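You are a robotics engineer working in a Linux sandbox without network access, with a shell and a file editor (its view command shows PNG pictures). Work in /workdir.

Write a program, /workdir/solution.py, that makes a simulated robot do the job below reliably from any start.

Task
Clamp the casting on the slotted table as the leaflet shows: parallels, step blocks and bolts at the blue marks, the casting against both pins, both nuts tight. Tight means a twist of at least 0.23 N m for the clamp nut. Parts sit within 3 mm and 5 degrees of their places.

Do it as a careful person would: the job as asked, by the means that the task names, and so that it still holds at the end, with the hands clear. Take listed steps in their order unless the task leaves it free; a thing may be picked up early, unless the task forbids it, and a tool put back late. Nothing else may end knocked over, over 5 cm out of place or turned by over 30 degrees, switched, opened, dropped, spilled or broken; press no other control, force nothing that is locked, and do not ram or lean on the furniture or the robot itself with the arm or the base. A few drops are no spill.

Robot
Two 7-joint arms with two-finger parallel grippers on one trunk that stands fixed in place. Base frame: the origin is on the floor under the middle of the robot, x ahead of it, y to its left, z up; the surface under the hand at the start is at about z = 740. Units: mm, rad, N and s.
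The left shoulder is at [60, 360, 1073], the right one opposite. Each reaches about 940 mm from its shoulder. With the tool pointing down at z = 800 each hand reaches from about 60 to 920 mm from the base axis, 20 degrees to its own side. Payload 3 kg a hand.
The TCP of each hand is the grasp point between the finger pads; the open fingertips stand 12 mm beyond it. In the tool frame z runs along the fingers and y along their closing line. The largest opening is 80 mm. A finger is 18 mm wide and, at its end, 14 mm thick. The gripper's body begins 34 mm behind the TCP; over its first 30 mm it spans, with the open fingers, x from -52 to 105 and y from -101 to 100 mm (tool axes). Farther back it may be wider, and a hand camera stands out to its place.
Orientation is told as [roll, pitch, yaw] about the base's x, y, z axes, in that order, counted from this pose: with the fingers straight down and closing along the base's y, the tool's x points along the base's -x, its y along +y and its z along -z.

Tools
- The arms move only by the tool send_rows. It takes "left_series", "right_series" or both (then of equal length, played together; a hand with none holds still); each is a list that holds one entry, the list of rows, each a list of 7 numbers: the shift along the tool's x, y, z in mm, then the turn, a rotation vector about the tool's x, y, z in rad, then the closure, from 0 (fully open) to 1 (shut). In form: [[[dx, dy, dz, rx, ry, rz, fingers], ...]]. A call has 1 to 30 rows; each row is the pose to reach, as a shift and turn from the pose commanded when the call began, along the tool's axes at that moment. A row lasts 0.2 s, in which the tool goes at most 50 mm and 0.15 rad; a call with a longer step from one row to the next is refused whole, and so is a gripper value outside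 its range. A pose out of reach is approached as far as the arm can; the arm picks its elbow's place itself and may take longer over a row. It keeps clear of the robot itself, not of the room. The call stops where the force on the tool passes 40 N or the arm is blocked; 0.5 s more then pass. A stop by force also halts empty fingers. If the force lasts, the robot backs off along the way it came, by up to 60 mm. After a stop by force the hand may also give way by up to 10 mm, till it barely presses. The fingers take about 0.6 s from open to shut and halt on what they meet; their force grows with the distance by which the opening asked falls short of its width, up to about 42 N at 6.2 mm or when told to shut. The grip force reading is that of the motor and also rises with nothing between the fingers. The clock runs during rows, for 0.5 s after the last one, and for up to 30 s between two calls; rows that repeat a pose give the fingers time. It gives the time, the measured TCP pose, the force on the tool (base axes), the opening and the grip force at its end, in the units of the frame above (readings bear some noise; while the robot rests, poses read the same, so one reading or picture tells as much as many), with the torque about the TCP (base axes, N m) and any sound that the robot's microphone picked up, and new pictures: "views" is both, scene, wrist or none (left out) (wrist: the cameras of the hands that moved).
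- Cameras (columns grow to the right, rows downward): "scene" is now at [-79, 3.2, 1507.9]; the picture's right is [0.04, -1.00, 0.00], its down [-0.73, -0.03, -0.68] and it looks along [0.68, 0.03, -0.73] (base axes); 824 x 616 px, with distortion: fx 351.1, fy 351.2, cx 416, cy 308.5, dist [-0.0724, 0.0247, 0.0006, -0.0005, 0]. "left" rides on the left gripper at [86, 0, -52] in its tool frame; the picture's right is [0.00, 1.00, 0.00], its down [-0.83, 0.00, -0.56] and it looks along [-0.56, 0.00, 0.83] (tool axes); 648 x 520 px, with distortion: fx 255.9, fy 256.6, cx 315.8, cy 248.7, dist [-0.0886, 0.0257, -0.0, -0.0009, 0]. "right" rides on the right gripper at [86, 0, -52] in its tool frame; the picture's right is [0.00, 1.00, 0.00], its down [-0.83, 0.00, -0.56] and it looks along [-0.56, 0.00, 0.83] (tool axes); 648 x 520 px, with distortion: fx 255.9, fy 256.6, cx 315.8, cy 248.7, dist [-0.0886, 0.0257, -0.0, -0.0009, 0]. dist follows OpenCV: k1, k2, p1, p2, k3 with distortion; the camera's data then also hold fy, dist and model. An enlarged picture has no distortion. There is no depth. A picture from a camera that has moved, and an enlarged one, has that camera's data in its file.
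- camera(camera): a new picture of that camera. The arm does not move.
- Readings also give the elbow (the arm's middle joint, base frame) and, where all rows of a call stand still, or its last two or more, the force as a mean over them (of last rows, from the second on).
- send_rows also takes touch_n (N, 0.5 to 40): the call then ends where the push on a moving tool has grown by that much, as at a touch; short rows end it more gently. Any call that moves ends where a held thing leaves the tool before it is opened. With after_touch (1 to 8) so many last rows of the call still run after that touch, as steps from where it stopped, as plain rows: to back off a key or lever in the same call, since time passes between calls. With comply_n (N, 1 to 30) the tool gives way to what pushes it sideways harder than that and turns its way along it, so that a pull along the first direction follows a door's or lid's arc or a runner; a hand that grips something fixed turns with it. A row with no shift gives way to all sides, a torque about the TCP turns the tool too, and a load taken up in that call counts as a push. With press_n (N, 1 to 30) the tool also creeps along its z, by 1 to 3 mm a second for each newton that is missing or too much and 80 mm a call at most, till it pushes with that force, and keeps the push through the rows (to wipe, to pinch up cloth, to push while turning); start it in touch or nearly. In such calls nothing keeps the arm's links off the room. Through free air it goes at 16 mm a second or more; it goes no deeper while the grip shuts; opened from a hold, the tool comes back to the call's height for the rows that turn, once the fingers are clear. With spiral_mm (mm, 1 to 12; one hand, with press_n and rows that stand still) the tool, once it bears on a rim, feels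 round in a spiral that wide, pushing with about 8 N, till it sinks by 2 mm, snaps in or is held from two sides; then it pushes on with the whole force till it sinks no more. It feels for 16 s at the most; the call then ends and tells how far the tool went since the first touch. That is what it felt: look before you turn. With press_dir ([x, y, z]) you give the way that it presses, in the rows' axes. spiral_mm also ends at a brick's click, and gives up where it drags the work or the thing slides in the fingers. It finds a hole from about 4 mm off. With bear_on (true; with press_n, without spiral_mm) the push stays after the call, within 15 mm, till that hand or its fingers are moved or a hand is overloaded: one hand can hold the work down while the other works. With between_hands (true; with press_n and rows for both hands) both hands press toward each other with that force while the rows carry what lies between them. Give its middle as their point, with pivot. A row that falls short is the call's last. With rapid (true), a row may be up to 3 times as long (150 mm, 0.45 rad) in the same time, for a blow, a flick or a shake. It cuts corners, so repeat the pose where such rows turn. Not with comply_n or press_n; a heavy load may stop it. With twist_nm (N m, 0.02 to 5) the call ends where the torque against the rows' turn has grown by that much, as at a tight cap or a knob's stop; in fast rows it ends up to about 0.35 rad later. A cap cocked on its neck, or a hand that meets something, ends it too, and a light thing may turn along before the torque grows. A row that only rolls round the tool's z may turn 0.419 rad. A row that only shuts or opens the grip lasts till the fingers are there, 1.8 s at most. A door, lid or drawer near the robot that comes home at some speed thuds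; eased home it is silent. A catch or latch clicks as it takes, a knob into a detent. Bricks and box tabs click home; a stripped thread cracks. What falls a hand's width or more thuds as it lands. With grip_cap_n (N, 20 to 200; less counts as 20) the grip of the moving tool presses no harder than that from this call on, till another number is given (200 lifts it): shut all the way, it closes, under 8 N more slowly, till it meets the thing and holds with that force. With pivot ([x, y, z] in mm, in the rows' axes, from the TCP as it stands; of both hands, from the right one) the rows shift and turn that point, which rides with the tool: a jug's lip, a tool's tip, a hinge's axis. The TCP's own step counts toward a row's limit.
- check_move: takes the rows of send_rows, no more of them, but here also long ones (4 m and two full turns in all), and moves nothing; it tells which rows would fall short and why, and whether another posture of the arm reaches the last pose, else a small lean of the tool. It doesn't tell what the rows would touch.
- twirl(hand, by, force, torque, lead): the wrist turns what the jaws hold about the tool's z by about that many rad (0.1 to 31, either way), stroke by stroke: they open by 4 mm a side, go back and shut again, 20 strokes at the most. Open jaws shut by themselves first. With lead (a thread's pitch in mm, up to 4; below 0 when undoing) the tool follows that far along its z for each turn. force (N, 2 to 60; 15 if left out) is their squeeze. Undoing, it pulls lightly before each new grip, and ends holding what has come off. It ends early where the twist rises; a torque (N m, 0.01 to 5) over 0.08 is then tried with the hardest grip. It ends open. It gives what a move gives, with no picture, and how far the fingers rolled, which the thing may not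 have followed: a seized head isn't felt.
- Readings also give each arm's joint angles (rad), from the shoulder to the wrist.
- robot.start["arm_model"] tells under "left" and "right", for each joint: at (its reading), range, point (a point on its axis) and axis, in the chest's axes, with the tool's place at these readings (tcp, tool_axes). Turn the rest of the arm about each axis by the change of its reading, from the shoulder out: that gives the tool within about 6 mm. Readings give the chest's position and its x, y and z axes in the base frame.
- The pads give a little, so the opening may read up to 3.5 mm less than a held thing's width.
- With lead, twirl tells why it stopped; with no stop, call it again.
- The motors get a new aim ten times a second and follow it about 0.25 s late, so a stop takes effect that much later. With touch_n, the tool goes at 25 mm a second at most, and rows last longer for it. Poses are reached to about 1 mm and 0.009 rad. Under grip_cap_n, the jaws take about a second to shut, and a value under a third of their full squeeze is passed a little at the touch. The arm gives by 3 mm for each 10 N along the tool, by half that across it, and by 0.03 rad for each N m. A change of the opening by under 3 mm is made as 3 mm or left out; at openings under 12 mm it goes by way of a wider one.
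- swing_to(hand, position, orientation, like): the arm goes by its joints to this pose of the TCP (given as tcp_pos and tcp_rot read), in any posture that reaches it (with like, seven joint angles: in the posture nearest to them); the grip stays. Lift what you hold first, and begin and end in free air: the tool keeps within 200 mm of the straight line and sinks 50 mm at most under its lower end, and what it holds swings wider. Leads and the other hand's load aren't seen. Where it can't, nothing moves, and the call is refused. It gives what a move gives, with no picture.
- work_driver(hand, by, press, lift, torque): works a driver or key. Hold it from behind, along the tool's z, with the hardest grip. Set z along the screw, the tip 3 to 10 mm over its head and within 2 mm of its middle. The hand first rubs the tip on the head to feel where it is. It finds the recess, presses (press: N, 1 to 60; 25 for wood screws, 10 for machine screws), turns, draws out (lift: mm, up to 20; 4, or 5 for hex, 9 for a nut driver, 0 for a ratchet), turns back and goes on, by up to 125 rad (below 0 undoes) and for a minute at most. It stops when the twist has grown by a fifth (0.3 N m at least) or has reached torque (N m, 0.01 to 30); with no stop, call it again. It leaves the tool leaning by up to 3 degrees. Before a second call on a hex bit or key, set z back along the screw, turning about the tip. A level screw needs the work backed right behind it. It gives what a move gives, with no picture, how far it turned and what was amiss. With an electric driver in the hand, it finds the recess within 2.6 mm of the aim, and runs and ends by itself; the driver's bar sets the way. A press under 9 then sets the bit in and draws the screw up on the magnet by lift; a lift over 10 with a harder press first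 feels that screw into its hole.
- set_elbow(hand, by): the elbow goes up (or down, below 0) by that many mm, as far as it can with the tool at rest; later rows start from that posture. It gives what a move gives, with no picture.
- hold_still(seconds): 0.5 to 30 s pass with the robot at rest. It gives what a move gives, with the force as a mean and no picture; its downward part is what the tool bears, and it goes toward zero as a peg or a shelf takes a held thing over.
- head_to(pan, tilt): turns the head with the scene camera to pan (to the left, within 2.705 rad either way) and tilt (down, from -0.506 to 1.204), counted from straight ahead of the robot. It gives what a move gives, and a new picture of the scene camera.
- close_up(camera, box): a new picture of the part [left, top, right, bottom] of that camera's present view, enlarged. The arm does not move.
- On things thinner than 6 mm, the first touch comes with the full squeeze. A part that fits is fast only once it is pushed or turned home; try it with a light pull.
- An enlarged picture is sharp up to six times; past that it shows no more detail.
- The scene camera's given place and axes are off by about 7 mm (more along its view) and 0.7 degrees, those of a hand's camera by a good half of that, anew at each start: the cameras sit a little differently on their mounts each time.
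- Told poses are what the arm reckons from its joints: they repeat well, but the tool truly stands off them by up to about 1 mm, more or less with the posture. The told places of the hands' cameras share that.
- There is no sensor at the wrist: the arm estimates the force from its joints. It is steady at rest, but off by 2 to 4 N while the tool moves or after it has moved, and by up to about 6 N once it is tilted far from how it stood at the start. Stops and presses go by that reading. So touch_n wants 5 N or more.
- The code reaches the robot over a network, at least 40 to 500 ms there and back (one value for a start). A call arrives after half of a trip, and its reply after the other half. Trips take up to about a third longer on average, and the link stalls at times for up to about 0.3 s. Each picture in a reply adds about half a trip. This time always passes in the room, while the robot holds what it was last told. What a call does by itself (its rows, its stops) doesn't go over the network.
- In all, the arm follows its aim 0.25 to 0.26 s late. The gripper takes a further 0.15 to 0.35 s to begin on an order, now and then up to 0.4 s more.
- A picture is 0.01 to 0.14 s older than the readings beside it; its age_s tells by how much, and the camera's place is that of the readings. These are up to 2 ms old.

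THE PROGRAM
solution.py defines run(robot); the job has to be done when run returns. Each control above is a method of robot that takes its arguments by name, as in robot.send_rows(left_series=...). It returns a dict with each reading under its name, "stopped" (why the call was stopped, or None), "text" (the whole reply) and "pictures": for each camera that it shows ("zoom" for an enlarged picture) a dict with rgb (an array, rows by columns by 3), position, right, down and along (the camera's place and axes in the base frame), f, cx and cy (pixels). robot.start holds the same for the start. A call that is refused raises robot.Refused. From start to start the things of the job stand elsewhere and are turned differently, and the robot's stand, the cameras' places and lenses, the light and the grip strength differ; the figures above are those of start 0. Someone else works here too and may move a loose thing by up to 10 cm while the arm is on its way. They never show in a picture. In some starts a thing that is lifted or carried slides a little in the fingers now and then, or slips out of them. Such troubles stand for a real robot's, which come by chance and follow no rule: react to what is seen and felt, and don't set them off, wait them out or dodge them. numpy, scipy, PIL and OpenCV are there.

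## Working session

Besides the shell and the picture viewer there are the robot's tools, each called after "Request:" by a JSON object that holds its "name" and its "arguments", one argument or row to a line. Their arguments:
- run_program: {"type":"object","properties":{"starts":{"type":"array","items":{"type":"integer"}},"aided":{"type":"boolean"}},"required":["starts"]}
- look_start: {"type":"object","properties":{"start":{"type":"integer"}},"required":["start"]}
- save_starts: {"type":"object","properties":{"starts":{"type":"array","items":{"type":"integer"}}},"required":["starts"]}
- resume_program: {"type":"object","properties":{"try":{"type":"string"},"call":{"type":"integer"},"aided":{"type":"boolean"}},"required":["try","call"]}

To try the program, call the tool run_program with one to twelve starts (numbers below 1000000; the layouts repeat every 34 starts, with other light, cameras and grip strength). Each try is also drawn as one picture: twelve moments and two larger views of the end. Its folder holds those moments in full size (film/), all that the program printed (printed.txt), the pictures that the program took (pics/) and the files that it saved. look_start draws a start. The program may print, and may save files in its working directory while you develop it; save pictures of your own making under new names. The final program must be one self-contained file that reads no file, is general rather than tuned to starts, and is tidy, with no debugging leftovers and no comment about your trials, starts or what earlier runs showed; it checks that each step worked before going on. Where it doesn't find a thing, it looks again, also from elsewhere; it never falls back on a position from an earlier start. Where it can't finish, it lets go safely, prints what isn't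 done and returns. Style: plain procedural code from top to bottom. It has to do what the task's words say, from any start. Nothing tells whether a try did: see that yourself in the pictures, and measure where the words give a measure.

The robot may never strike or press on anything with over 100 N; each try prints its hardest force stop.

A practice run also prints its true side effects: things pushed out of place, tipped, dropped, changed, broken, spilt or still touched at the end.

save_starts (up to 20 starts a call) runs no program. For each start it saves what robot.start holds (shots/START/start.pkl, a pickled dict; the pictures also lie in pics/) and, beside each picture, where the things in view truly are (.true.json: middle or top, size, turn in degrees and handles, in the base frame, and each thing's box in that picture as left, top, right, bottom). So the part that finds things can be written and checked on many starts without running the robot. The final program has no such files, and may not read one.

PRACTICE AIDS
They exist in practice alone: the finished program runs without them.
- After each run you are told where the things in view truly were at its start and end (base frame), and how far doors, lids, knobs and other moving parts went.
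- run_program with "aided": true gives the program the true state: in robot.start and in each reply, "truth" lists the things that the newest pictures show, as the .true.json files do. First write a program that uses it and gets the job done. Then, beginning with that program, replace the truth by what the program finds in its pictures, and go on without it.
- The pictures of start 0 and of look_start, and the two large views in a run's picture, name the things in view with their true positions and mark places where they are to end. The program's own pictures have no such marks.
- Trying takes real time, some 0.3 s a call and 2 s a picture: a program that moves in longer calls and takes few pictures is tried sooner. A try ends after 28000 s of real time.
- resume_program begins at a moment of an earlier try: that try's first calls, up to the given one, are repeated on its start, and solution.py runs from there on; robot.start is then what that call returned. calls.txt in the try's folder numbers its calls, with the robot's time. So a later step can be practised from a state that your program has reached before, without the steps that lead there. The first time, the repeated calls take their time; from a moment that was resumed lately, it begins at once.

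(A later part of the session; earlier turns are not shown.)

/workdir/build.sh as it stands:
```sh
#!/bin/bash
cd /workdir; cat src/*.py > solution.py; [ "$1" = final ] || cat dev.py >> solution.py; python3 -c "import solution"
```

```bash
cd /workdir && cat src/40_plan.py dev.py
```

```text
# ---------------------------------------------------------------- choosing a grip

# Where the pads may squeeze a part: the axis along which they close, and the box between them.
PINCHES = {
    "parallel": [(axis, (-37.9, 37.9, -4.9, 4.9, 0, 18)) for axis in range(3)],
    "casting": [(1, (-42, 42, -25.9, 25.9, 0, 24)), (2, (-15, 15, -15, 15, 0, 33))],
    "block": [(1, (-12, 24, -12, 12, 0, 28)), (1, (0, 24, -12, 12, 0, 42)), (0, (-24, 24, -12, 12, 0, 14)),
              (0, (-12, 24, -12, 12, 14, 28)), (0, (0, 24, -12, 12, 28, 42))],
    "strap": [(1, (-30, 39, -13, 13, 0, 13)), (2, (8, 39, -13, 13, 0, 13))],
    "pin": [(1, (0, 0, -7.2, 7.2, 13, 45))],
    "bolt": [(1, (0, 0, -4.9, 4.9, 8, 86))],
    "washer": [(1, (0, 0, -12.4, 12.4, 0, 5))],
    "nut": [(1, (0, 0, -14.2, 14.2, 4, 16))],
}
# The turns about its middle that leave a part looking the same.
SYMMETRIES = {
    "parallel": [turn("z", yaw) @ turn("x", roll) for yaw in (0, 180) for roll in (0, 180)],
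    "casting": [turn("z", yaw) for yaw in (0, 180)],
    "block": [np.eye(4)],
    "strap": [np.eye(4)],
    "pin": [turn("z", yaw) for yaw in range(0, 360, 15)],
    "bolt": [turn("z", yaw) for yaw in range(0, 360, 90)],
    "washer": [turn("z", yaw) @ turn("x", roll) for yaw in range(0, 360, 15) for roll in (0, 180)],
    "nut": [turn("z", yaw) for yaw in range(0, 360, 15)],
}
# The sides that may be up when a part is put down on the way, by how many quarter turns they leave.
STAGES = {
    "parallel": [[(0, 0, 1), (0, 0, -1)], [(0, 1, 0), (0, -1, 0)]],
    "casting": [[(0, 0, 1)], [(1, 0, 0), (-1, 0, 0)], [(0, 1, 0), (0, -1, 0), (0, 0, -1)]],
    "block": [[(0, 0, 1)], [(0, 1, 0), (0, -1, 0), (-1, 0, 0)]],
    "strap": [[(0, 0, 1)], [(-1, 0, 0)], [(0, 1, 0), (0, -1, 0), (0, 0, -1)]],
    "pin": [[(0, 0, 1)], [(1, 0, 0), (-1, 0, 0)]],
    "bolt": [[(0, 0, 1)], [(1, 0, 0), (-1, 0, 0)]],
    "washer": [[(0, 0, 1), (0, 0, -1)]],
    "nut": [[(0, 0, 1)], [(1, 0, 0), (-1, 0, 0)]],
}


def lookalikes(kind, pose):
    return [pose @ turned_about(np.eye(4), SHAPES[kind].centre, symmetry) for symmetry in SYMMETRIES[kind]]


def ways_to_grip(part):
    """The attitudes in which the hand may come at a part, each with its pad contact; all in the part's frame."""
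    up, ways = part.pose[2, :3], []
    level = 0.0 if part.kind == "bolt" and up[2] > 0.9 else bearing(up)
    for axis, limits in PINCHES[part.kind]:
        low, high = np.reshape(limits, (3, 2)).T.astype(float)
        width = high[axis] - low[axis]
        low[axis] = high[axis] = (low[axis] + high[axis]) / 2
        face = np.stack(np.meshgrid(*[np.linspace(a, b, int(b - a) + 1) for a, b in zip(low, high)]), -1).reshape(-1, 3)
        for spin in range(0, 360, 15) if part.kind in ROUND else (0, 180):
            closing = apply(turn("z", level + spin), np.eye(3)[1]) if part.kind in ROUND else np.eye(3)[axis] * (1 - spin / 90)
            if abs(closing @ up) > 0.45:
                continue
            down = unit(closing * (closing @ up) - up)
            square = [side * sign for side in np.eye(3) for sign in (1, -1) if abs(side @ closing) < 0.01]
            nearest = max(square, key=lambda side: side @ down)
            if part.kind in ROUND and nearest @ down < 0.71:
                nearest = np.cross(closing, UP)
            for pitch in range(0, 360, 5):
                approach = apply(turn(closing, pitch), nearest)
                if approach @ up < -0.57:
                    ways.append(Record(axes=np.c_[np.cross(closing, approach), closing, approach], face=face,
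                                       width=width, spots=None))
    return ways


def clear_spots(way, part, maps):
    """The places for the TCP at which a way to grip has a good hold and room, with their costs and openings."""
    shape = SHAPES[part.kind]
    face, balance = way.face @ way.axes, shape.balance @ way.axes
    middle = np.clip(shape.balance, way.face.min(0), way.face.max(0)) @ way.axes
    spots = np.array([middle + [x, 0, z] for x in (0, -3, 3, -6, 6, -9, 9, -13, 13, -18, 18, -25, 25)
                      for z in np.arange(-60, 12, 1.0 if way.width > 60 or part.kind == "washer" else 1.5)])
    spots = spots[(spots[:, 2] > face[:, 2].min() - 10) & (spots[:, 2] < face[:, 2].min() + 32)]
    on_pad = face - spots[:, None]
    touch = ramp(np.minimum(9 - abs(on_pad[..., 0]), 9.25 - abs(on_pad[..., 2] - 2.75)), 0, 4 if part.kind in ROUND else 2)
    area = touch.sum(1) * (12 if part.kind in ROUND else 1) + 1e-6
    lever = (touch @ face / (touch.sum(1)[:, None] + 1e-6) - balance) * [1, 0, 1] @ way.axes.T
    sideways = norm(np.cross(lever, part.pose[2, :3]), axis=1) + norm(lever[:, :2], axis=1)
    costs = 50 / np.sqrt(area) + 0.15 * sideways + 0.03 * norm(lever, axis=1)
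    costs += (part.kind in ROUND) * 0.3 * abs(on_pad[..., 0].mean(1)) * abs(way.axes[2, 2])
    best = np.argsort(costs)[:160]
    best = best[area[best] > 16]
    spots, costs = spots[best] @ way.axes.T, costs[best]
    tools = apply(part.pose, spots), part.pose[:3, :3] @ way.axes
    costs += crowding(maps.bare, *tools, finger_points(way.width)) + crowding(maps.full, *tools, PALM_SKIN)
    spots, costs, tools = spots[costs < 100], costs[costs < 100], (tools[0][costs < 100], tools[1])
    openings = np.minimum(way.width + np.array([12, 20, 6]), 80)
    extra = np.array([crowding(maps.full, *tools, finger_points(opening)) + cost
                      for opening, cost in zip(openings, (0, 0.3, 1.5))])
    costs += extra.min(0) + 2 * (way.width > 70)
    return spots[costs < 100], costs[costs < 100], openings[extra.argmin(0)][costs < 100]


def crowding(maps, positions, axes, points):
    """The cost of the points' nearness to things, for each position of the tool; 100 is a collision."""
    points = np.float32(points @ axes.T) + np.float32(positions[:, None])
    tight, wide = (headroom(heights, points) for heights in maps)
    return 100 * (tight < 0.7) + 1.5 * ramp(-tight, -2.5, -0.7) + 1.5 * ramp(-wide, -2.5, 0)


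def plan_move(part, goals, steepest=55.0):
    """The easiest way for either hand to take a part and set it in one of the goal poses, or None."""
    bare = height_map(furniture() + parts_about(part))
    full = np.maximum(bare, height_map([(SHAPES[part.kind], part.pose)]))
    maps = Record(bare=(grown(bare, 1), grown(bare, 3)), full=(grown(full, 1), np.maximum(full, grown(bare, 3))))
    ways = ways_to_grip(part)
    if not ways:
        return None
    grips = np.array([pose_of(way.face.mean(0), way.axes) for way in ways])
    picks, places = part.pose @ grips, np.array(goals)[:, None] @ grips
    leans = [angle_between(tools[..., :3, 2], -UP) for tools in (picks, places)]
    fixed = (leans[0] / 22) ** 2 + (leans[1] / 18) ** 2 + 100 * (leans[1] > steepest) + 100 * (abs(places[..., 2, 1]) > 0.3)
    effort = np.array([fixed + strain(hand, picks) + strain(hand, places) + 0.5 * (hand != job.working)
                       + 3 * ramp(-HANDS[hand] * picks[:, 1, 3], 0, 250) for hand in HANDS])
    plans = []
    for index in np.argsort(effort, axis=None)[:1500]:
        side, goal, number = np.unravel_index(index, effort.shape)
        way, cost = ways[number], effort[side, goal, number]
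        if cost >= 100 or len(plans) >= 40:
            break
        if way.spots is None:
            way.spots, way.costs, way.openings = clear_spots(way, part, maps)
        if len(way.spots):
            tools = apply(goals[goal], way.spots), goals[goal][:3, :3] @ way.axes
            costs = cost + way.costs + crowding(maps.bare, *tools, hand_points(min(way.width + 4, 80)))
            costs += np.minimum(3, crowding(maps.bare, *tools, finger_points(min(way.width + 19, 80))))
            best = costs.argmin()
            if costs[best] < 100:
                plans.append(Record(cost=costs[best], hand=list(HANDS)[side], goal=goals[goal], width=way.width,
                                    tool=pose_of(way.spots[best], way.axes), opening=way.openings[best]))
    for plan in sorted(plans, key=lambda plan: plan.cost)[:20]:
        pick, place = part.pose @ plan.tool, plan.goal @ plan.tool
        if within_reach(plan.hand, [shift(z=60) @ pick, pick, shift(z=60) @ pick, shift(z=60) @ place, place]):
            return plan
    return None


def free_spots(part):
    """Level places with much room around them, in easy reach of both hands; the best first."""
    heights = height_map(furniture() + parts_about(part))
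    uneven = grown(heights, 1) - grown(heights, -1) > 1
    off_bench = height_map([(job.bench, shift(z=5))]) <= BENCH_Z
    room = cv2.distanceTransform(np.uint8(~(uneven | off_bench | (heights > BENCH_Z + 13))), cv2.DIST_L2, 3)
    cells = np.argwhere(room[::10, ::10] > SHAPES[part.kind].radius + 18) * 10
    spots = np.c_[cells + MAP_CORNER, heights[tuple(cells.T)]]
    reach = np.max([norm(spots[:, :2] - shoulder[:2], axis=1) for shoulder in job.shoulders.values()], 0)
    costs = np.maximum(reach, 640) - 2 * np.minimum(room[tuple(cells.T)], 80) + 0.1 * norm(spots - part.pose[:3, 3], axis=1)
    chosen = []
    while len(chosen) < 3 and len(spots) and costs.min() < np.inf:
        chosen.append(spots[costs.argmin()])
        costs[norm(spots - chosen[-1], axis=1) < 90] = np.inf
    return chosen


def plan_stopover(part):
    """A move to a free spot that leaves a part nearer to upright, or at least easier to get at."""
    shape, spots = SHAPES[part.kind], free_spots(part)
    for ups in STAGES[part.kind] + [[part.pose[2, :3]]]:
        if part.kind in ROUND and ups[0][2] == 0:
            ups = [apply(turn("z", bearing(part.pose[2, :3])), up) for up in ups]
        attitudes = [turn("x", 180) if up[2] < -0.999 else aligning(np.array(up, float), UP) for up in ups]
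        for spot in spots:
            goals = [shift(*spot) @ turn("z", yaw) @ shift(z=-apply(attitude, shape.corners - shape.centre)[:, 2].min())
                     @ attitude @ shift(*-shape.centre) for attitude in attitudes for yaw in range(0, 360, 15)]
            plan = plan_move(part, goals)
            if plan:
                return plan
    raise Trouble(f"no way to get hold of the {part.kind}")


# ================= DEV HOOKS =================
import pickle, time, os, json, sys, traceback
np.set_printoptions(precision=1, suppress=True, linewidth=170)
NAMES={'aluminium casting':'casting','clamp nut':'nut','clamp washer':'washer','slotted table':'table','steel parallel':'parallel','step block':'block','stop pin':'pin','strap clamp':'strap','tee bolt':'bolt'}
class D: calls=0; truth=[]; n=0; log=None; t0=time.time(); views=[]
def dlog(*a):
    if D.log is None: D.log=open('dev.txt','w')
    _print(f'[{D.calls} {time.time()-D.t0:.0f}s]',*a,file=D.log,flush=True)
_print=print
def print(*a): _print(*a); dlog('#',*a)
_command=command
def command(name,**kw):
    D.calls+=1; r=_command(name,**kw)
    if r.get('truth'): D.truth=r['truth']
    if r.get('stopped') and 'as much as was asked' not in r['stopped']: dlog('STOP',name,r['stopped'][:200])
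    for k in r:
        if 'out of reach' in k or 'sound' in k or 'heard' in k or 'fall short' in k: dlog('NOTE',k,str(r[k])[:150])
    return r
def terr(kind,pose):
    c=apply(pose,SHAPES[kind].centre if kind!='table' else TABLE.centre); o=[t for t in D.truth if NAMES.get(t['name'])==kind]
    if not o: return ''
    m=min(o,key=lambda t:norm(c-t['centre']))
    return f"err {c-m['centre']} tilt {angle_between(pose[:3,2],UP):.1f}/{m['tilt']} dyaw {wrap(bearing(pose[:3,0])-m['yaw'],90):.1f}"
def overlay(v,things,tag):
    im=v.rgb[...,::-1].copy()
    for s,p in things:
        for u in visible_edges(s,p,v,in_the_way(v) if not any(p is q for _,q in v.load) else [])[1]: cv2.circle(im,(int(round(u[0])),int(round(u[1]))),1,(0,0,255) if s is not TABLE else (0,255,255),-1)
    cv2.imwrite(f'v{v.n:03d}_{tag}.jpg',im[::-1,::-1])
_make_view=make_view
def make_view(p,h):
    v=_make_view(p,h); v.rgb=p['rgb']; D.n+=1; v.n=D.n; v.pic=p; v.truth=D.truth; D.views=D.views[-5:]+[v]; return v
def dump(tag,views,**kw):
    pickle.dump(dict(state=state(),views=[dict(pic=dict(v.pic,rgb=cv2.imencode('.png',v.rgb)[1]),hand=v.hand,tool=v.tool,opening=getattr(v,'opening',80),truth=v.truth) for v in views],**kw),open(f'd{views[-1].n:03d}_{tag}.pkl','wb'))
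def state():
    s={k:v for k,v in vars(job).items() if k not in('robot','readings','parts','held','grip')}
    s['parts']=[dict(vars(p),step=p.step.name if p.step else None,held=p is job.held) for p in job.parts]
    return s
def restore(s):
    s=dict(s); parts=s.pop('parts'); vars(job).update(s); job.parts=[]; job.held=None
    for p in parts:
        p=dict(p); h=p.pop('held'); job.parts.append(Record(**dict(p,step=next((t for t in STEPS if t.name==p['step']),None))))
        if h: job.held=job.parts[-1]
_fit=fit_shape
def fit_shape(shape,pose,views,*a,**k):
    r=_fit(shape,pose,views,*a,**k); who=sys._getframe(1).f_code.co_name
    if who in('pick_up','over_bolt','check_placed','measure_table'):
        kind=next((k for k in SHAPES if SHAPES[k] is shape),'table'); v=views[-1]
        dlog(' ',who,f'v{v.n}',kind,f'{r[1]:.2f}',terr(kind,r[0]))
        v.drawn=getattr(v,'drawn',[])+[(shape,r[0])]; overlay(v,v.drawn+v.load,'fit')
    return r
def wrapf(name,before=None,after=None):
    f=globals()[name]
    def g(*a,**k):
        t=time.time()
        if before: before(*a,**k)
        r=f(*a,**k)
        if after: after(r,time.time()-t,*a,**k)
        return r
    globals()[name]=g
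def a_stock(r,t,views,focus=None):
    ps=[p for p in job.parts if not p.step and in_picture(views[0],project(views[0],centre_of(p)))]
    dlog(f'stock v{views[0].n} {t:.1f}s',' '.join(f'{p.kind}{p.grade:.2f}' for p in ps),('| '+focus.kind+' '+terr(focus.kind,focus.pose)) if focus else '')
    for v in views: overlay(v,furniture()+parts_about(),'stock')
wrapf('take_stock',lambda views,focus=None: dump('stock',views,focus=next((i for i,p in enumerate(job.parts) if p is focus),None)),a_stock)
def a_plan(r,t,part,goals,*a):
    dlog(f'plan {part.kind} {t:.1f}s',r and f"{r.hand} cost {r.cost:.1f} w {r.width:.0f} open {r.opening:.0f} at {r.tool[:3,3]} lean {angle_between((part.pose@r.tool)[:3,2],-UP):.0f}/{angle_between((r.goal@r.tool)[:3,2],-UP):.0f}")
wrapf('plan_move',None,a_plan)
def b_hold(v): D.hold=job.hold; dump('hold',[v])
def a_hold(r,t,v):
    d=job.hold@inv(D.hold); c=SHAPES[job.held.kind].centre
    dlog(f'  hold v{v.n} {t:.1f}s {v.share:.2f} moved',apply(job.hold,c)-apply(D.hold,c),np.degrees(cv2.Rodrigues(d[:3,:3])[0][:,0]),terr(job.held.kind,v.tool@job.hold)); overlay(v,v.load,'fit')
wrapf('measure_hold',b_hold,a_hold)
wrapf('find_leaflet',lambda v: dump('leaflet',[v]),lambda r,t,v: (dlog('leaflet',r and (job.leaflet[:3,3]-job.table[:3,3],bearing(job.leaflet[:3,0]),bearing(job.table[:3,0]))),overlay(v,furniture(),'leaflet')))
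wrapf('lower',None,lambda r,t,*a: dlog(f'  lower {r:.1f}'))
def b_step(step):
    dlog('==== STEP',step.name); pickle.dump((state(),D.n),open(f'state{D.calls}.pkl','wb'))
wrapf('do_step',b_step)
_run=run
def run(robot):
    global begin,get_bearings,STEPS
    if os.path.exists('/workdir/resume.txt') and robot.start['time']>1:
        t,c=open('/workdir/resume.txt').read().split()[:2]; s,D.n=pickle.load(open(f'/workdir/runs/{t}/state{c}.pkl','rb')); D.calls=int(c)
        class R:
            start=dict(robot.start,pictures=s.pop('lenses'))
            Refused=robot.Refused
            def __getattr__(self,k): return getattr(robot,k)
        def begin(_):
            restore(s); job.robot=R(); job.readings=robot.start
            if 'left_tcp_pos' not in robot.start: command('hold_still',seconds=.5)
            job.lenses=R.start['pictures']
        def get_bearings(): pass
        f=globals()['do_step']
        globals()['do_step']=lambda step: None if any(p.step is step for p in job.parts) else f(step)
    else: job.lenses={h:dict(p,rgb=np.zeros(p['rgb'].shape[:2]+(0,))) for h,p in robot.start['pictures'].items()}
    try: _run(robot)
    except BaseException: dlog(traceback.format_exc()); raise
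    finally: dlog('END',job.readings['time'])
```

```bash
cd /workdir && cat src/50_job.py
```

```text
# ---------------------------------------------------------------- keeping track of the bench

def centre_of(part):
    return apply(part.pose, SHAPES[part.kind].centre)


def forget(part):
    job.parts = [other for other in job.parts if other is not part]


def take_stock(views, focus=None):
    """Bring the list of loose parts up to date with these views."""
    for view in views:
        mark_foreground(view)
    for part in list(job.parts):
        shape, others = SHAPES[part.kind], parts_about(part)
        if part.step or not all(in_picture(view, project(view, apply(part.pose, shape.corners))).mean() > 0.7
                                for view in views):
            continue
        pose, share = fit_shape(shape, part.pose, views, (3, 2, 1.5, 1, 1), others=lambda view: in_the_way(view, others))
        offers = [(pose, share * likeness(part.kind, pose, views, others))]
        if part is focus:
            spots = centre_of(part)[:2] + np.mgrid[-15:15.1:2.5, -15:15.1:2.5].reshape(2, -1).T
            offers.append(search_part(part.kind, views, spots, others))
        part.pose, part.grade = max(offers, key=lambda offer: offer[1])
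        if part.grade < 0.4:
            forget(part)
    sure = [part.kind for part in job.parts if part.step or part.grade > 0.55]
    wanted = [kind for kind in SHAPES for _ in range(2 - (kind == "casting") - sure.count(kind))]
    for kind, pose, grade in find_parts(views, wanted, parts_about()):
        job.parts.append(Record(kind=kind, pose=pose, grade=grade, step=None))


def survey(hand, point, swing=0):
    """Two wide views of the bench around a point."""
    views = look_at(hand, point, 440, 260, [(swing - 15 * HANDS[hand], 82), (swing + 20 * HANDS[hand], 58)])
    note_bench(views)
    return views


def get_bearings():
    """Find the table, calibrate the hand cameras on it, then find the leaflet, the trays and the parts."""
    for hand in HANDS:
        park(hand)
    for pan, tilt in ((0.0, 0.82), (0.25, 0.9), (-0.25, 0.75)):
        table, score = table_from_marks(make_view(command("head_to", pan=pan, tilt=tilt)["pictures"]["scene"], "scene"))
        if score < 0.15:
            continue
        job.table = table
        views = [view for hand in HANDS
                 for view in look_at(hand, table[:3, 3], 250, 115, [(0, 45), (-55, 60), (55, 60)])]
        if calibrate_cameras(views):
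            break
    else:
        raise Trouble("the slotted table was not found")
    learn_mat_colour(views)
    behind = job.table[:3, 3] + [230, 0, -32]
    for hand in reversed(HANDS):
        if job.leaflet is None:
            find_leaflet(look_at(hand, behind, 520, 300, [(0, 55)])[0])
        for swing in (0, 35, -35):
            views = survey(hand, job.table[:3, 3] + [-15, 300 * HANDS[hand], -30], swing)
            if find_tray(hand, views):
                break
        take_stock(views)


def nearer_hand(point):
    return min(HANDS, key=lambda hand: norm(point - job.shoulders[hand]) - 60 * (hand == job.working))


def find_loose_part(kind, side):
    """A part of this kind, seen from close by, with those views."""
    middle = job.table[:3, 3] - [0, 0, 30]
    sign = np.sign(side)
    places = [middle + [x, y * sign, 0] for x, y in ((-15, 300), (-100, 0), (-15, -300), (0, 550), (0, -550))]
    surveys = [(place, swing) for swing in (0, 50, -50) for place in places]
    for _ in range(25):
        offers = [part for part in job.parts if part.kind == kind and not part.step]
        if not offers:
            if not surveys:
                break
            place, swing = surveys.pop(0)
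            take_stock(survey(nearer_hand(place), place, swing))
            continue
        part = max(offers, key=lambda part: min(part.grade, 0.6) + 0.1 * np.tanh(sign * (part.pose[1, 3] - middle[1]) / 200))
        point = centre_of(part)
        hand = nearer_hand(point)
        views = look_at(hand, point, 210, 85, [(40 * HANDS[hand], 52), (-30 * HANDS[hand], 66)])
        take_stock(views, part)
        if any(part is other for other in job.parts) and norm(centre_of(part) - point) < 40:
            return part, views
    raise Trouble(f"no {kind} was found")


# ---------------------------------------------------------------- taking and setting down

def pick_up(part, plan, views):
    """Check from above that the part is still there, take it and lift it."""
    hand, shape, others = plan.hand, SHAPES[part.kind], parts_about(part)
    set_fingers(hand, plan.opening)
    travel(hand, shift(z=45) @ part.pose @ plan.tool)
    view = picture_of(hand, centre_of(part), shape.radius + 20)
    pose, share = fit_shape(shape, part.pose, [view], (2, 1.5, 1, 1), (1, 1, 0.5, 1, 1, 1.5),
                            others=lambda view: in_the_way(view, others))
    if share < 0.3:
        raise Trouble(f"the {part.kind} is not where it was")
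    part.pose = pose
    grip = pose @ plan.tool
    for height, step in ((24, 10), (12, 4), (0, 2.5)):
        if move(hand, shift(z=height) @ grip, step, touch_n=8):
            raise Trouble(f"the fingers met something at the {part.kind}")
    set_fingers(hand, 0)
    if not -3.8 < opening_of(hand) - plan.width < 1.5:
        set_fingers(hand, plan.opening)
        raise Trouble(f"the fingers did not close on the {part.kind}")
    job.held, job.grip, job.hold = part, plan, inv(plan.tool)
    if rise(hand, 25):
        raise Trouble(f"the {part.kind} did not come free")


def measure_hold(view):
    """Find how the held part sits in the fingers; it may have slid since it was taken."""
    shape, axes = SHAPES[job.held.kind], view.tool[:3, :3]
    tilted = [view.tool @ turn("y", tilt) @ job.hold for tilt in np.arange(-30, 30.1, 2)]
    slides = np.mgrid[-12:12.1:0.8, 0:1, -8:16.1:0.8].reshape(3, -1).T @ axes.T
    fingers = in_the_way(view, margin=0.3)
    starts = [view.tool @ job.hold] + likely_poses(shape, tilted, slides, view, fingers, 6)
    fits = [fit_shape(shape, start, [view], (1.2, 1, 0.7, 0.5), (0.7, 0.5, 0.7, 0.5, 1.5, 0.5), axes, lambda _: fingers)
            for start in starts]
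    pose, share = max(fits, key=lambda fit: fit[1] - np.minimum(misplacement(job.held.kind, fit[0], starts[0]), 4)
                      @ [0.008, 0.005])
    if share < 0.3:
        raise Trouble(f"the {job.held.kind} cannot be made out in the fingers")
    job.hold = inv(view.tool) @ pose
    view.load, view.share = [(shape, pose)], share


def measure_table(view, *but):
    """The table's pose as this view shows it."""
    others = parts_about(*but)
    table, share = fit_shape(TABLE, job.table, [view], (2.5, 2, 1.5, 1, 0.7), (1.5, 1.5, 1, 0.3, 0.3, 0.5),
                             others=lambda view: in_the_way(view, others))
    if share < 0.2:
        raise Trouble("the table is not where it was")
    return table


def held_pose(hand):
    return tool_of(hand) @ job.hold


def carry(hand, pose, step=5.0, touch=8.0):
    """Move the held part straight to a pose; tells whether it met something."""
    return move(hand, pose @ inv(job.hold), step, touch_n=touch)


def line_up(hand, pose):
    """Bring the held part exactly to a pose in free air."""
    for height in (3.0, 1.5, 0.5, 0.0):
        if carry(hand, shift(z=height) @ pose):
            raise Trouble(f"the {job.held.kind} met something")
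        if height < 2 and norm((held_pose(hand) - pose)[:2, 3]) < 0.2:
            break


def lower(hand, goal, step=0.7):
    """Lower the held part till it touches; gives its height above the goal."""
    carry(hand, shift(z=-3) @ goal, step, 6.0)
    return held_pose(hand)[2, 3] - goal[2, 3]


def let_go(hand, gap=4.0):
    """Open the fingers by so much on each side of the held part."""
    job.held.pose = held_pose(hand)
    job.held = None
    set_fingers(hand, job.grip.width + 2 * gap)


def hover_over(hand, goal, height):
    """Hold the part above its goal, and give the goal as the hand's camera shows it."""
    travel(hand, shift(z=height) @ goal @ inv(job.hold))
    view = picture_of(hand, apply(goal, SHAPES[job.held.kind].centre) + [0, 0, height / 2], 55)
    measure_hold(view)
    return measure_table(view) @ inv(job.table) @ goal, view


def set_down(hand, goal, gap=4.0):
    """Stand the held part on what is under its goal."""
    line_up(hand, shift(z=3) @ goal)
    if lower(hand, goal) > 3:
        raise Trouble(f"something is under the {job.held.kind}")
    let_go(hand, gap)


def stop_over(hand, goal):
    """Put the held part down on a free spot."""
    travel(hand, shift(z=15) @ goal @ inv(job.hold))
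    measure_hold(picture_of(hand, apply(held_pose(hand), SHAPES[job.held.kind].centre), 50))
    set_down(hand, goal)
    rise(hand, 45)


def feel_into_place(hand, goal, mouth):
    """Lower the held part into a hole, or over a bolt, that it meets at the height of mouth above the goal."""
    line_up(hand, shift(z=mouth + 2) @ goal)
    if carry(hand, shift(z=mouth - 4) @ goal, 0.5, 6.0):
        down = tool_of(hand)[2, :3] * -1
        reply = command("send_rows", **rows_for(hand, [tool_of(hand)] * 5), press_n=8, spiral_mm=2.5, press_dir=down.tolist())
        print("SPIRAL", reply["text"][-400:], held_pose(hand)[:3, 3] - goal[:3, 3])
        goal = shift(*(held_pose(hand) - goal)[:2, 3]) @ goal
    return lower(hand, goal, 1.0)


def place_plain(hand, goal):
    set_down(hand, hover_over(hand, goal, 14)[0])


def place_parallel(hand, goal):
    """Opening fingers spring wide, so beside the other parallel it is set down short and pushed into place."""
    part, forward = job.held, job.table[:3, 0]
    inward = -forward * np.sign(apply(inv(job.table), goal[:3, 3])[0])
    goal, _ = hover_over(hand, goal, 14)
    if job.grip.width > 12 or not any(other.step for other in job.parts):
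        return set_down(hand, goal)
    set_down(hand, shift(*-8 * inward) @ goal, 2.0)
    distance = (goal - part.pose)[:3, 3] @ inward
    gap = (opening_of(hand) - 10) / 2
    start = tool_of(hand)
    for reach in (distance - 1, distance + gap, distance):
        move(hand, shift(*reach * inward) @ start, 1.0, touch_n=8)
    part.pose = shift(*distance * inward) @ part.pose


def place_pin(hand, goal):
    goal, _ = hover_over(hand, goal, 26)
    height = feel_into_place(hand, goal, 12)
    if height > 1.5:
        raise Trouble("the pin does not go into its hole")
    let_go(hand)


def place_casting(hand, goal):
    """Set the casting down just short of the pins, then push it against them with the near finger."""
    forward = job.table[:3, 0]
    set_down(hand, shift(*-1.2 * forward) @ hover_over(hand, goal, 24)[0])
    start = tool_of(hand)
    if not move(hand, shift(*9 * forward) @ start, 0.4, touch_n=6):
        raise Trouble("the casting does not come up against the pins")
    move(hand, shift(*forward) @ start)


def place_bolt(hand, goal):
    """Feel the table's top with the bolt's head, then slide the head into the slot from the front."""
    forward, outward = job.table[:3, 0], job.table[:3, 1] * np.sign(apply(inv(job.table), goal[:3, 3])[1])
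    on_top = shift(*(-55 * forward + 22 * outward + 19 * UP))
    goal, _ = hover_over(hand, on_top @ goal, 12)
    line_up(hand, shift(z=2.5) @ goal)
    height = lower(hand, goal, 0.4)
    if abs(height) > 2.5:
        raise Trouble("the bolt does not meet the table's top")
    goal = shift(z=height + 0.75) @ inv(on_top) @ goal
    mouth = shift(*-84 * forward) @ goal
    rise(hand, 6)
    carry(hand, shift(z=25) @ mouth)
    for side, up in ((0, 0), (0, 0.5), (0, -0.5), (0.6, 0), (-0.6, 0)):
        offset = shift(*(side * outward + up * UP))
        line_up(hand, offset @ mouth)
        if not carry(hand, shift(*18 * forward) @ offset @ mouth, 1.0, 7.0) and not carry(hand, offset @ goal, 3.0, 14.0):
            break
        print("bolt stuck", apply(inv(job.table), held_pose(hand)[:3, 3]))
        carry(hand, offset @ mouth, 3.0, 20.0)
    else:
        raise Trouble("the bolt does not go into its slot")
    let_go(hand)


def over_bolt(hand, goal):
    """Look at the bolt past the held part; gives the goal centred on it, and the height of the bolt's top above that."""
    bolt = min((part for part in job.parts if part.kind == "bolt" and part.step), key=lambda part: norm(centre_of(part) - goal[:3, 3]))
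    mouth = apply(bolt.pose, [0, 0, 87])[2] - goal[2, 3]
    tool = goal @ inv(job.hold)
    overhang = np.max((apply(goal, SHAPES[job.held.kind].corners) - centre_of(bolt)) @ tool[:3, 0])
    aside = shift(*-unit(tool[:3, 0] * [1, 1, 0]) * max(0.0, overhang - 10))
    seen, view = hover_over(hand, aside @ goal, mouth + 14)
    local = seen @ inv(aside @ goal)
    others = [(TABLE, job.table)] + parts_about(bolt)
    pose, share = fit_shape(SHAPES["bolt"], local @ bolt.pose, [view], (3, 2, 1.5, 1, 0.7, 0.5), (1.5, 0.7, 0.1, 0.3, 0.3, 0.1),
                            job.table[:3, :3], lambda view: in_the_way(view, others))
    if share < 0.3:
        raise Trouble("the bolt is not where it was")
    goal = local @ goal
    miss = apply(pose, [0, 0, 87]) - goal[:3, 3]
    if job.held.kind == "strap":
        miss = job.table[:3, 0] * (miss @ job.table[:3, 0])
    return shift(*miss[:2]) @ goal, mouth


def place_on_bolt(hand, goal):
    height = feel_into_place(hand, *over_bolt(hand, goal))
    if height > 4:
        raise Trouble(f"the {job.held.kind} does not go down over the bolt")
    let_go(hand)


def place_nut(hand, goal):
    goal, mouth = over_bolt(hand, goal)
    line_up(hand, shift(z=mouth + 2) @ goal)
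    print("nut height", lower(hand, goal, 0.5), mouth)
    job.held.pose = goal
    job.held = None
    def tell(reply):
        print("TWIRL", [l for l in reply["text"].split("\n") if not l.startswith(("right_", "left_", "chest", "head"))], reply[hand + "_wrist_torque"], reply[hand + "_wrist_force"], held_pose(hand)[:3, 3] - goal[:3, 3], bearing(tool_of(hand)[:3, 0]))
        command("camera", camera=hand)
        print([(t["name"].split()[-1], apply(inv(job.table), t["centre"]), t["yaw"], t["tilt"]) for t in D.truth if norm((t["centre"] - goal[:3, 3])[:2]) < 15])
    for _ in range(4):
        reply = command("twirl", hand=hand, by=31, force=20, torque=0.33, lead=1.5)
        tell(reply)
        if reply["stopped"]:
            break
    set_fingers(hand, 0)
    tell(job.readings)
    tell(command("send_rows", **{hand + "_series": [[[0, 0, 0, 0, 0, 0.01 * k, 1] for k in range(1, 31)]]}, twist_nm=0.3))
    set_fingers(hand, 40)


# ---------------------------------------------------------------- the job

# The leaflet's steps: a kind of part, its place on the table, and how it gets there.
STEPS = [Record(kind=kind, name=name, pose=pose, place=place) for kind, name, pose, place in (
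    ("parallel", "back parallel", shift(14.3) @ turn("z", 90), place_parallel),
    ("parallel", "front parallel", shift(-14.3) @ turn("z", 90), place_parallel),
    ("pin", "right pin", shift(33, -30, -12), place_pin),
    ("pin", "left pin", shift(33, 30, -12), place_pin),
    ("casting", "casting", shift(0, 0, 18) @ turn("z", 90), place_casting),
    ("bolt", "left bolt", shift(0, 60, -19), place_bolt),
    ("bolt", "right bolt", shift(0, -60, -19), place_bolt),
    ("block", "right step block", shift(-12, -99), place_plain),
    ("block", "left step block", shift(-12, 99), place_plain),
    ("strap", "left strap", shift(0, 69, 42) @ turn("z", 90), place_on_bolt),
    ("strap", "right strap", shift(0, -69, 42) @ turn("z", -90), place_on_bolt),
    ("washer", "right washer", shift(0, -60, 55), place_on_bolt),
    ("washer", "left washer", shift(0, 60, 55), place_on_bolt),
    ("nut", "left nut", shift(0, 60, 60), place_nut),
    ("nut", "right nut", shift(0, -60, 60), place_nut))]


def misplacement(kind, pose, goal):
    """How far a part is from its goal, in mm and degrees."""
    shape = SHAPES[kind]
    poses = np.array(lookalikes(kind, pose))
    turns = angle_between(poses[:, :3, 2], goal[:3, 2])
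    if kind not in ROUND:
        turns = np.maximum(turns, angle_between(poses[:, :3, 0], goal[:3, 0]))
    return norm(apply(pose, shape.centre) - apply(goal, shape.centre)), turns.min()


def check_placed(hand, part, step):
    """Rise from a part that was set in its place and see whether it sits there."""
    shape, others = SHAPES[part.kind], [(TABLE, job.table)] + parts_about(part)
    rise(hand, 45)
    view = picture_of(hand, centre_of(part), 60)
    local = measure_table(view) @ inv(job.table)
    goal = local @ job.table @ step.pose
    seated = min(lookalikes(part.kind, goal), key=lambda pose: norm(pose - part.pose))
    pose, share = max((fit_shape(shape, start, [view], reaches, (2, 2, 0.2, 0.3, 0.3, 3),
                                 others=lambda view: in_the_way(view, others))
                       for start in (seated, shift(*(part.pose - seated)[:2, 3]) @ seated)
                       for reaches in ((3, 2, 1.5, 1, 0.7), (1, 1, 0.7))), key=lambda fit: fit[1])
    part.pose = inv(local) @ pose
    distance, angle = misplacement(part.kind, part.pose, job.table @ step.pose)
    print(f"{step.name}: {distance:.1f} mm and {angle:.1f} degrees from its place ({share:.2f})")
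    if share < 0.3 or distance > 2.2 or angle > 3.5:
        raise Trouble(f"the {step.name} does not sit in its place")
    part.step = step


def put_aside(hand):
    """Stand the held part on a free spot, the way up that it was to go."""
    part, heights = job.held, grown(height_map(furniture() + parts_about()), 2)
    attitude = pose_of(axes=job.grip.goal[:3, :3])
    foot = apply(attitude, SHAPES[part.kind].corners)[:, 2].min()
    goals = [shift(*spot) @ turn("z", yaw) @ shift(z=-foot) @ attitude for spot in free_spots(part) for yaw in range(0, 360, 30)]
    for goal in sorted(goals, key=lambda goal: strain(hand, goal @ inv(job.hold))):
        tool = goal @ inv(job.hold)
        if headroom(heights, apply(tool, hand_points(job.grip.width + 19))) > -3 and within_reach(hand, [tool]):
            travel(hand, shift(z=10) @ tool)
            lower(hand, shift(z=-8) @ goal)
            break
    let_go(hand)


def recover():
    """After a mishap, get the working hand clear and put down what it still holds."""
    hand = job.working
    try:
        rise(hand, 40)
        if job.held:
            put_aside(hand)
            rise(hand, 40)
    except Trouble as trouble:
        print(trouble)


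def do_step(step):
    side = step.pose[1, 3] or (1 if step.kind == "casting" else -1)
    spare = shift(z=2.5 * (step.kind == "washer"))
    for _ in range(8):
        try:
            part, views = find_loose_part(step.kind, side)
            plan = plan_move(part, lookalikes(step.kind, spare @ job.table @ step.pose), 4 if step.kind == "nut" else 55)
            if plan is None:
                plan = plan_stopover(part)
                pick_up(part, plan, views)
                stop_over(plan.hand, plan.goal)
                continue
            pick_up(part, plan, views)
            step.place(plan.hand, inv(spare) @ plan.goal)
            check_placed(plan.hand, part, step)
            park(plan.hand)
            return
        except Trouble as trouble:
            print(f"{step.name}: {trouble}")
            recover()
    raise Trouble(f"the {step.name} could not be put in its place")


def begin(robot):
    start = robot.start
    job.robot, job.readings, job.working = robot, start, None
    job.closure = {hand: 0.0 for hand in HANDS}
    job.table = job.leaflet = job.bench = job.held = None
    job.parts, job.trays, job.mount_error, job.mat_colour, job.wood_colour = [], {}, {}, {}, {}
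    chest = pose_of(start["chest position"], np.transpose(start["chest axes"]))
    job.shoulders = {hand: apply(chest, start["arm_model"][hand]["point"][1]) for hand in HANDS}
    job.mounts = {hand: inv(tool_of(hand)) @ make_view(start["pictures"][hand], hand).told for hand in HANDS}


def run(robot):
    begin(robot)
    try:
        get_bearings()
        for step in STEPS:
            do_step(step)
    except Trouble as trouble:
        print(f"Not done: {trouble}")
    park(job.working)
```

```bash
cd /workdir && ./build.sh && ls resume.txt; ls runs | tail -5; df -h /workdir | tail -1
```

```text
010_start0
011_start0
012_start0
013_start0
014_start0
/dev/vda        252G  1.8G   80G   3% /ls: cannot access 'resume.txt': No such file or directory
```

Request:
{"name": "run_program", "arguments": {
  "starts": [0,5,14],
  "aided": true
}}

```text
start 0: the program ran to its end; ended at 1485 s after 659 calls; force stops 1, the hardest at 44 N; side effects: none; picture: runs/015_start0/film.png
truly, at the start (base frame, mm): slotted table middle [654.0, 73.0, 756.0], turned -76.0 degrees; aluminium casting middle [788.0, 478.0, 764.0], turned 18.0 degrees; stop pin middle [577.0, 510.0, 763.0], turned 59.0 degrees; tee bolt middle [557.0, 392.0, 796.0], turned -97.0 degrees; steel parallel middle [814.0, -295.0, 757.0], turned -169.0 degrees; step block middle [688.0, 278.0, 773.0], turned -176.0 degrees; strap clamp middle [663.0, 399.0, 766.0], turned -97.0 degrees; clamp washer middle [631.0, 302.0, 762.0], turned -97.0 degrees; stop pin middle [477.0, -298.0, 763.0], turned 46.0 degrees; tee bolt middle [551.0, -241.0, 796.0], turned -90.0 degrees; steel parallel middle [727.0, -278.0, 761.0], turned -146.0 degrees; step block middle [701.0, -167.0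, 773.0], turned 148.0 degrees; strap clamp middle [656.0, -260.0, 766.0], turned -90.0 degrees; clamp washer middle [636.0, -160.0, 762.0], turned -90.0 degrees; clamp nut middle [497.0, 372.0, 754.0], turned 73.0 degrees; clamp nut middle [580.0, -97.0, 754.0], turned -51.0 degrees
truly, at the end (base frame, mm): slotted table middle [654.0, 73.0, 756.0], turned -76.0 degrees; aluminium casting middle [655.0, 74.0, 806.0], turned -76.0 degrees; stop pin middle [679.0, 111.0, 783.0], turned 52.0 degrees; tee bolt middle [636.0, 131.0, 798.0], turned -171.0 degrees; steel parallel middle [668.0, 77.0, 781.0], turned -77.0 degrees; step block middle [619.0, 168.0, 793.0], turned -76.0 degrees; strap clamp middle [636.0, 141.0, 820.0], turned 97.0 degrees; clamp washer middle [637.0, 131.0, 829.0], turned -171.0 degrees; stop pin middle [694.0, 52.0, 783.0], turned 59.0 degrees; tee bolt middle [668.0, 16.0, 797.0], turned -76.0 degrees; steel parallel middle [640.0, 70.0, 781.0], turned -76.0 degrees; step block middle [667.0, -26.0, 793.0], turned -77.0 degrees; strap clamp middle [671.0, 7.0, 820.0], turned -75.0 degrees; clamp washer middle [668.0, 16.0, 829.0], turned -73.0 degrees; clamp nut middle [489.0, 160.0, 748.0], turned -50.0 degrees; clamp nut middle [636.0, 131.0, 840.0], turned 54.0 degrees
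h: [-1.3, -0.5, -0.5]
chest position: [-0.2, -0.2, 1073.0]
chest axes: [[1.0, 0.0, 0.0003], [0.0, 1.0, 0.0001], [-0.0003, -0.0001, 1.0]]
head pan, tilt: [0.0, 0.82] [-1.  -0.6 -0.1]
left washer: 0.4 mm and 0.0 degrees from its place (0.72)
nut height 7.053251317425975 8.000351558269472
TWIRL ['time: 1054.0', 'fingers rolled: 19.548', 'strokes: 7'] [-0.25, 0.12, -0.06] [-0.1, 2.0, -0.7] [-2.   0.8  3.9] -60.59559549473645
[('bolt', array([-2. , 60.1, 25.3]), -171.0, 0), ('clamp', array([-0.6, 70.1, 48.3]), 99.0, 0), ('washer', array([-2. , 60.1, 57.3]), -166.0, 0), ('nut', array([-2. , 60.1, 70.3]), -129.0, 0)]
TWIRL ['time: 1120.5', 'fingers rolled: 15.708', 'strokes: 6'] [-0.13, 0.3, -0.16] [1.8, 0.5, -0.6] [-4.3 -0.5  2.2] -60.996665951328026
[('bolt', array([-3. , 60.3, 26.3]), -172.0, 0), ('clamp', array([-1.6, 70.3, 48.3]), 97.0, 0), ('washer', array([-3. , 60.3, 57.3]), -169.0, 0), ('nut', array([-3. , 60.3, 68.3]), 65.0, 0)]
TWIRL ['time: 1175.8', 'fingers rolled: 7.627', 'strokes: 5', 'stopped: the twist at the wrist rose to the torque asked for'] [-0.16, 0.02, -0.21] [0.1, 2.4, -1.2] [-5.2 -0.3  3.1] 37.84917102804277
[('bolt', array([-3. , 60.3, 26.3]), -172.0, 0), ('clamp', array([-1.6, 70.3, 48.3]), 97.0, 0), ('washer', array([-3. , 60.3, 57.3]), -171.0, 0), ('nut', array([-3. , 60.3, 68.3]), 53.0, 0)]
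TWIRL ['time: 1177.9', "left joints allow a turn about the tool's z of: [2.094, -4.712]"] [-0.33, -0.02, -0.13] [-2.4, 4.1, 1.1] [-5.2 -0.3  3. ] 37.84917102804277
[('bolt', array([-3. , 60.3, 26.3]), -172.0, 0), ('clamp', array([-1.6, 70.3, 48.3]), 97.0, 0), ('washer', array([-3. , 60.3, 57.3]), -171.0, 0), ('nut', array([-3. , 60.3, 68.3]), 53.0, 0)]
TWIRL ['time: 1180.1', "left joints allow a turn about the tool's z of: [2.094, -4.712]", 'stopped in row 3 (left hand): the torque grew by the amount asked; the commanded pose is now the measured one'] [-0.17, -0.05, -0.26] [-1.3, 2.2, 1.0] [-5.2 -0.3  3. ] 37.27621323291193
[('bolt', array([-3. , 60.3, 26.3]), -172.0, 0), ('clamp', array([-1.6, 70.3, 48.3]), 97.0, 0), ('washer', array([-3. , 60.3, 57.3]), -171.0, 0), ('nut', array([-3. , 60.3, 68.3]), 53.0, 0)]
left nut: 4.0 mm and 0.1 degrees from its place (0.80)
left nut: the left nut does not sit in its place
left nut: the nut did not come free
the nut slipped out
left nut: the nut met something
left nut: the nut met something
left nut: the nut met something
left nut: the nut met something
Not done: the left nut could not be put in its place

start 5: the program ran to its end; ended at 1252 s after 653 calls; force stops 0; side effects: none; picture: runs/015_start5/film.png
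truly, at the start (base frame, mm): slotted table middle [621.0, 74.0, 756.0], turned -100.0 degrees; aluminium casting middle [717.0, 494.0, 765.0], turned -91.0 degrees; stop pin middle [451.0, 472.0, 763.0], turned 45.0 degrees; tee bolt middle [550.0, 388.0, 796.0], turned -89.0 degrees; steel parallel middle [754.0, -375.0, 761.0], turned -159.0 degrees; step block middle [811.0, 354.0, 768.0], turned 128.0 degrees; strap clamp middle [654.0, 410.0, 766.0], turned -89.0 degrees; clamp washer middle [636.0, 309.0, 762.0], turned -89.0 degrees; stop pin middle [579.0, -271.0, 775.0], turned -142.0 degrees; tee bolt middle [564.0, -216.0, 796.0], turned -115.0 degrees; steel parallel middle [734.0, -302.0, 761.0], turned 163.0 degrees; step block middle [809.0, -233.0, 773.0], turned -69.0 degrees; strap clamp middle [651.0, -277.0, 766.0], turned -115.0 degrees; clamp washer middle [675.0, -178.0, 762.0], turned -115.0 degrees; clamp nut middle [519.0, 325.0, 760.0], turned -11.0 degrees; clamp nut middle [637.0, -79.0, 754.0], turned 158.0 degrees
truly, at the end (base frame, mm): slotted table middle [621.0, 74.0, 756.0], turned -100.0 degrees; aluminium casting middle [622.0, 74.0, 806.0], turned -100.0 degrees; stop pin middle [659.0, 98.0, 783.0], turned 28.0 degrees; tee bolt middle [631.0, 133.0, 798.0], turned -106.0 degrees; steel parallel middle [636.0, 72.0, 781.0], turned -100.0 degrees; step block middle [627.0, 174.0, 793.0], turned -100.0 degrees; strap clamp middle [633.0, 143.0, 820.0], turned 78.0 degrees; clamp washer middle [631.0, 134.0, 829.0], turned -118.0 degrees; stop pin middle [649.0, 39.0, 783.0], turned -90.0 degrees; tee bolt middle [611.0, 16.0, 797.0], turned -99.0 degrees; steel parallel middle [607.0, 76.0, 781.0], turned 81.0 degrees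; step block middle [591.0, -21.0, 793.0], turned -100.0 degrees; strap clamp middle [609.0, 7.0, 820.0], turned -100.0 degrees; clamp washer middle [611.0, 16.0, 829.0], turned -95.0 degrees; clamp nut middle [631.0, 133.0, 840.0], turned 130.0 degrees; clamp nut middle [499.0, -89.0, 754.0], turned 116.0 degrees
ts place (0.82)
left bolt: 0.8 mm and 0.2 degrees from its place (0.82)
right bolt: 1.1 mm and 0.2 degrees from its place (0.84)
right step block: 0.4 mm and 0.3 degrees from its place (0.92)
left step block: 0.1 mm and 0.1 degrees from its place (0.91)
left strap: 0.5 mm and 0.3 degrees from its place (0.86)
right strap: 0.5 mm and 0.2 degrees from its place (0.85)
right washer: 1.6 mm and 0.1 degrees from its place (0.76)
left washer: 1.5 mm and 0.1 degrees from its place (0.80)
nut height 7.176719416549645 8.043248479005001
TWIRL ['time: 853.4', 'fingers rolled: 19.722', 'strokes: 7'] [-0.04, -0.07, 0.12] [-1.3, -0.1, -0.1] [-0.4  1.5  1.7] -68.10134261095021
[('bolt', array([ 1.6, 60.2, 25. ]), -105.0, 1), ('clamp', array([ 0.9, 70.2, 48. ]), 80.0, 0), ('washer', array([ 0.5, 61. , 57. ]), -115.0, 0), ('nut', array([ 0.6, 60. , 70. ]), -66.0, 1)]
TWIRL ['time: 917.8', 'fingers rolled: 15.708', 'strokes: 6'] [0.19, -0.04, 0.19] [-0.9, -1.8, -0.8] [-0.2 -0.6 -1.4] -68.50241306754181
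[('bolt', array([-0.4, 59.9, 26. ]), -106.0, 0), ('clamp', array([-0., 70., 48.]), 78.0, 0), ('washer', array([-0.5, 60.8, 57. ]), -117.0, 0), ('nut', array([-0.4, 59.9, 68. ]), 137.0, 0)]
TWIRL ['time: 958.2', 'fingers rolled: 5.603', 'strokes: 4', 'stopped: the twist at the wrist rose to the torque asked for'] [0.05, 0.0, 0.15] [-0.6, -0.7, 2.2] [ 0.3  0.  -1.9] -35.32815672946714
[('bolt', array([-0.4, 59.9, 26. ]), -106.0, 0), ('clamp', array([-0., 70., 48.]), 78.0, 0), ('washer', array([-0.5, 60.8, 57. ]), -118.0, 0), ('nut', array([-0.4, 59.9, 68. ]), 130.0, 0)]
TWIRL ['time: 960.3', "left joints allow a turn about the tool's z of: [0.873, -6.109]"] [0.16, 0.03, 0.13] [-1.0, -0.1, 3.0] [ 0.3  0.  -1.8] -35.32815672946714
[('bolt', array([-0.4, 59.9, 26. ]), -106.0, 0), ('clamp', array([-0., 70., 48.]), 78.0, 0), ('washer', array([-0.5, 60.8, 57. ]), -118.0, 0), ('nut', array([-0.4, 59.9, 68. ]), 130.0, 0)]
TWIRL ['time: 961.9', "left joints allow a turn about the tool's z of: [0.873, -6.109]", 'stopped in row 4 (left hand): the torque grew by the amount asked; the commanded pose is now the measured one'] [-0.02, 0.06, 0.06] [-0.3, -0.7, 2.1] [ 0.3  0.1 -1.8] -35.78652296557181
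[('bolt', array([-0.4, 59.9, 26. ]), -106.0, 0), ('clamp', array([-0., 70., 48.]), 78.0, 0), ('washer', array([-0.5, 60.8, 57. ]), -118.0, 0), ('nut', array([-0.4, 59.9, 68. ]), 130.0, 0)]
left nut: 0.5 mm and 0.1 degrees from its place (0.86)
Not done: the right nut could not be put in its place

start 14: the program ran to its end; ended at 392 s after 238 calls; force stops 0; side effects: none; picture: runs/015_start14/film.png
truly, at the start (base frame, mm): slotted table middle [738.0, -19.0, 756.0], turned -114.0 degrees; aluminium casting middle [885.0, 382.0, 764.0], turned 62.0 degrees; stop pin middle [616.0, 403.0, 763.0], turned -27.0 degrees; tee bolt middle [620.0, 306.0, 796.0], turned -90.0 degrees; steel parallel middle [852.0, -338.0, 745.0], turned -89.0 degrees; step block middle [877.0, 202.0, 761.0], turned -2.0 degrees; strap clamp middle [725.0, 327.0, 766.0], turned -90.0 degrees; clamp washer middle [705.0, 227.0, 762.0], turned -90.0 degrees; stop pin middle [683.0, -470.0, 763.0], turned 154.0 degrees; tee bolt middle [601.0, -356.0, 796.0], turned -86.0 degrees; steel parallel middle [767.0, -364.0, 761.0], turned -86.0 degrees; step block middle [764.0, -194.0, 769.0], turned -33.0 degrees; strap clamp middle [707.0, -369.0, 766.0], turned -86.0 degrees; clamp washer middle [681.0, -270.0, 762.0], turned -86.0 degrees; clamp nut middle [605.0, 252.0, 760.0], turned 36.0 degrees; clamp nut middle [612.0, -303.0, 760.0], turned 15.0 degrees
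truly, at the end (base frame, mm): slotted table middle [738.0, -19.0, 756.0], turned -114.0 degrees; aluminium casting middle [885.0, 382.0, 764.0], turned 62.0 degrees; stop pin middle [780.0, -5.0, 783.0], turned -28.0 degrees; tee bolt middle [620.0, 306.0, 796.0], turned -90.0 degrees; steel parallel middle [724.0, -12.0, 781.0], turned 66.0 degrees; step block middle [877.0, 202.0, 761.0], turned -2.0 degrees; strap clamp middle [725.0, 327.0, 766.0], turned -90.0 degrees; clamp washer middle [705.0, 227.0, 762.0], turned -90.0 degrees; stop pin middle [756.0, -60.0, 783.0], turned -166.0 degrees; tee bolt middle [601.0, -356.0, 796.0], turned -86.0 degrees; steel parallel middle [751.0, -25.0, 781.0], turned -114.0 degrees; step block middle [764.0, -194.0, 769.0], turned -33.0 degrees; strap clamp middle [707.0, -369.0, 766.0], turned -86.0 degrees; clamp washer middle [681.0, -270.0, 762.0], turned -86.0 degrees; clamp nut middle [605.0, 252.0, 760.0], turned 36.0 degrees; clamp nut middle [612.0, -303.0, 760.0], turned 15.0 degrees
back parallel: 0.5 mm and 0.1 degrees from its place (0.86)
front parallel: 1.6 mm and 0.4 degrees from its place (0.87)
right pin: 0.3 mm and 0.1 degrees from its place (0.81)
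left pin: 0.5 mm and 0.0 degrees from its place (0.80)
casting: no way to get hold of the casting
casting: no way to get hold of the casting
casting: no way to get hold of the casting
casting: no way to get hold of the casting
casting: no way to get hold of the casting
casting: no way to get hold of the casting
casting: no way to get hold of the casting
casting: no way to get hold of the casting
Not done: the casting could not be put in its place
```

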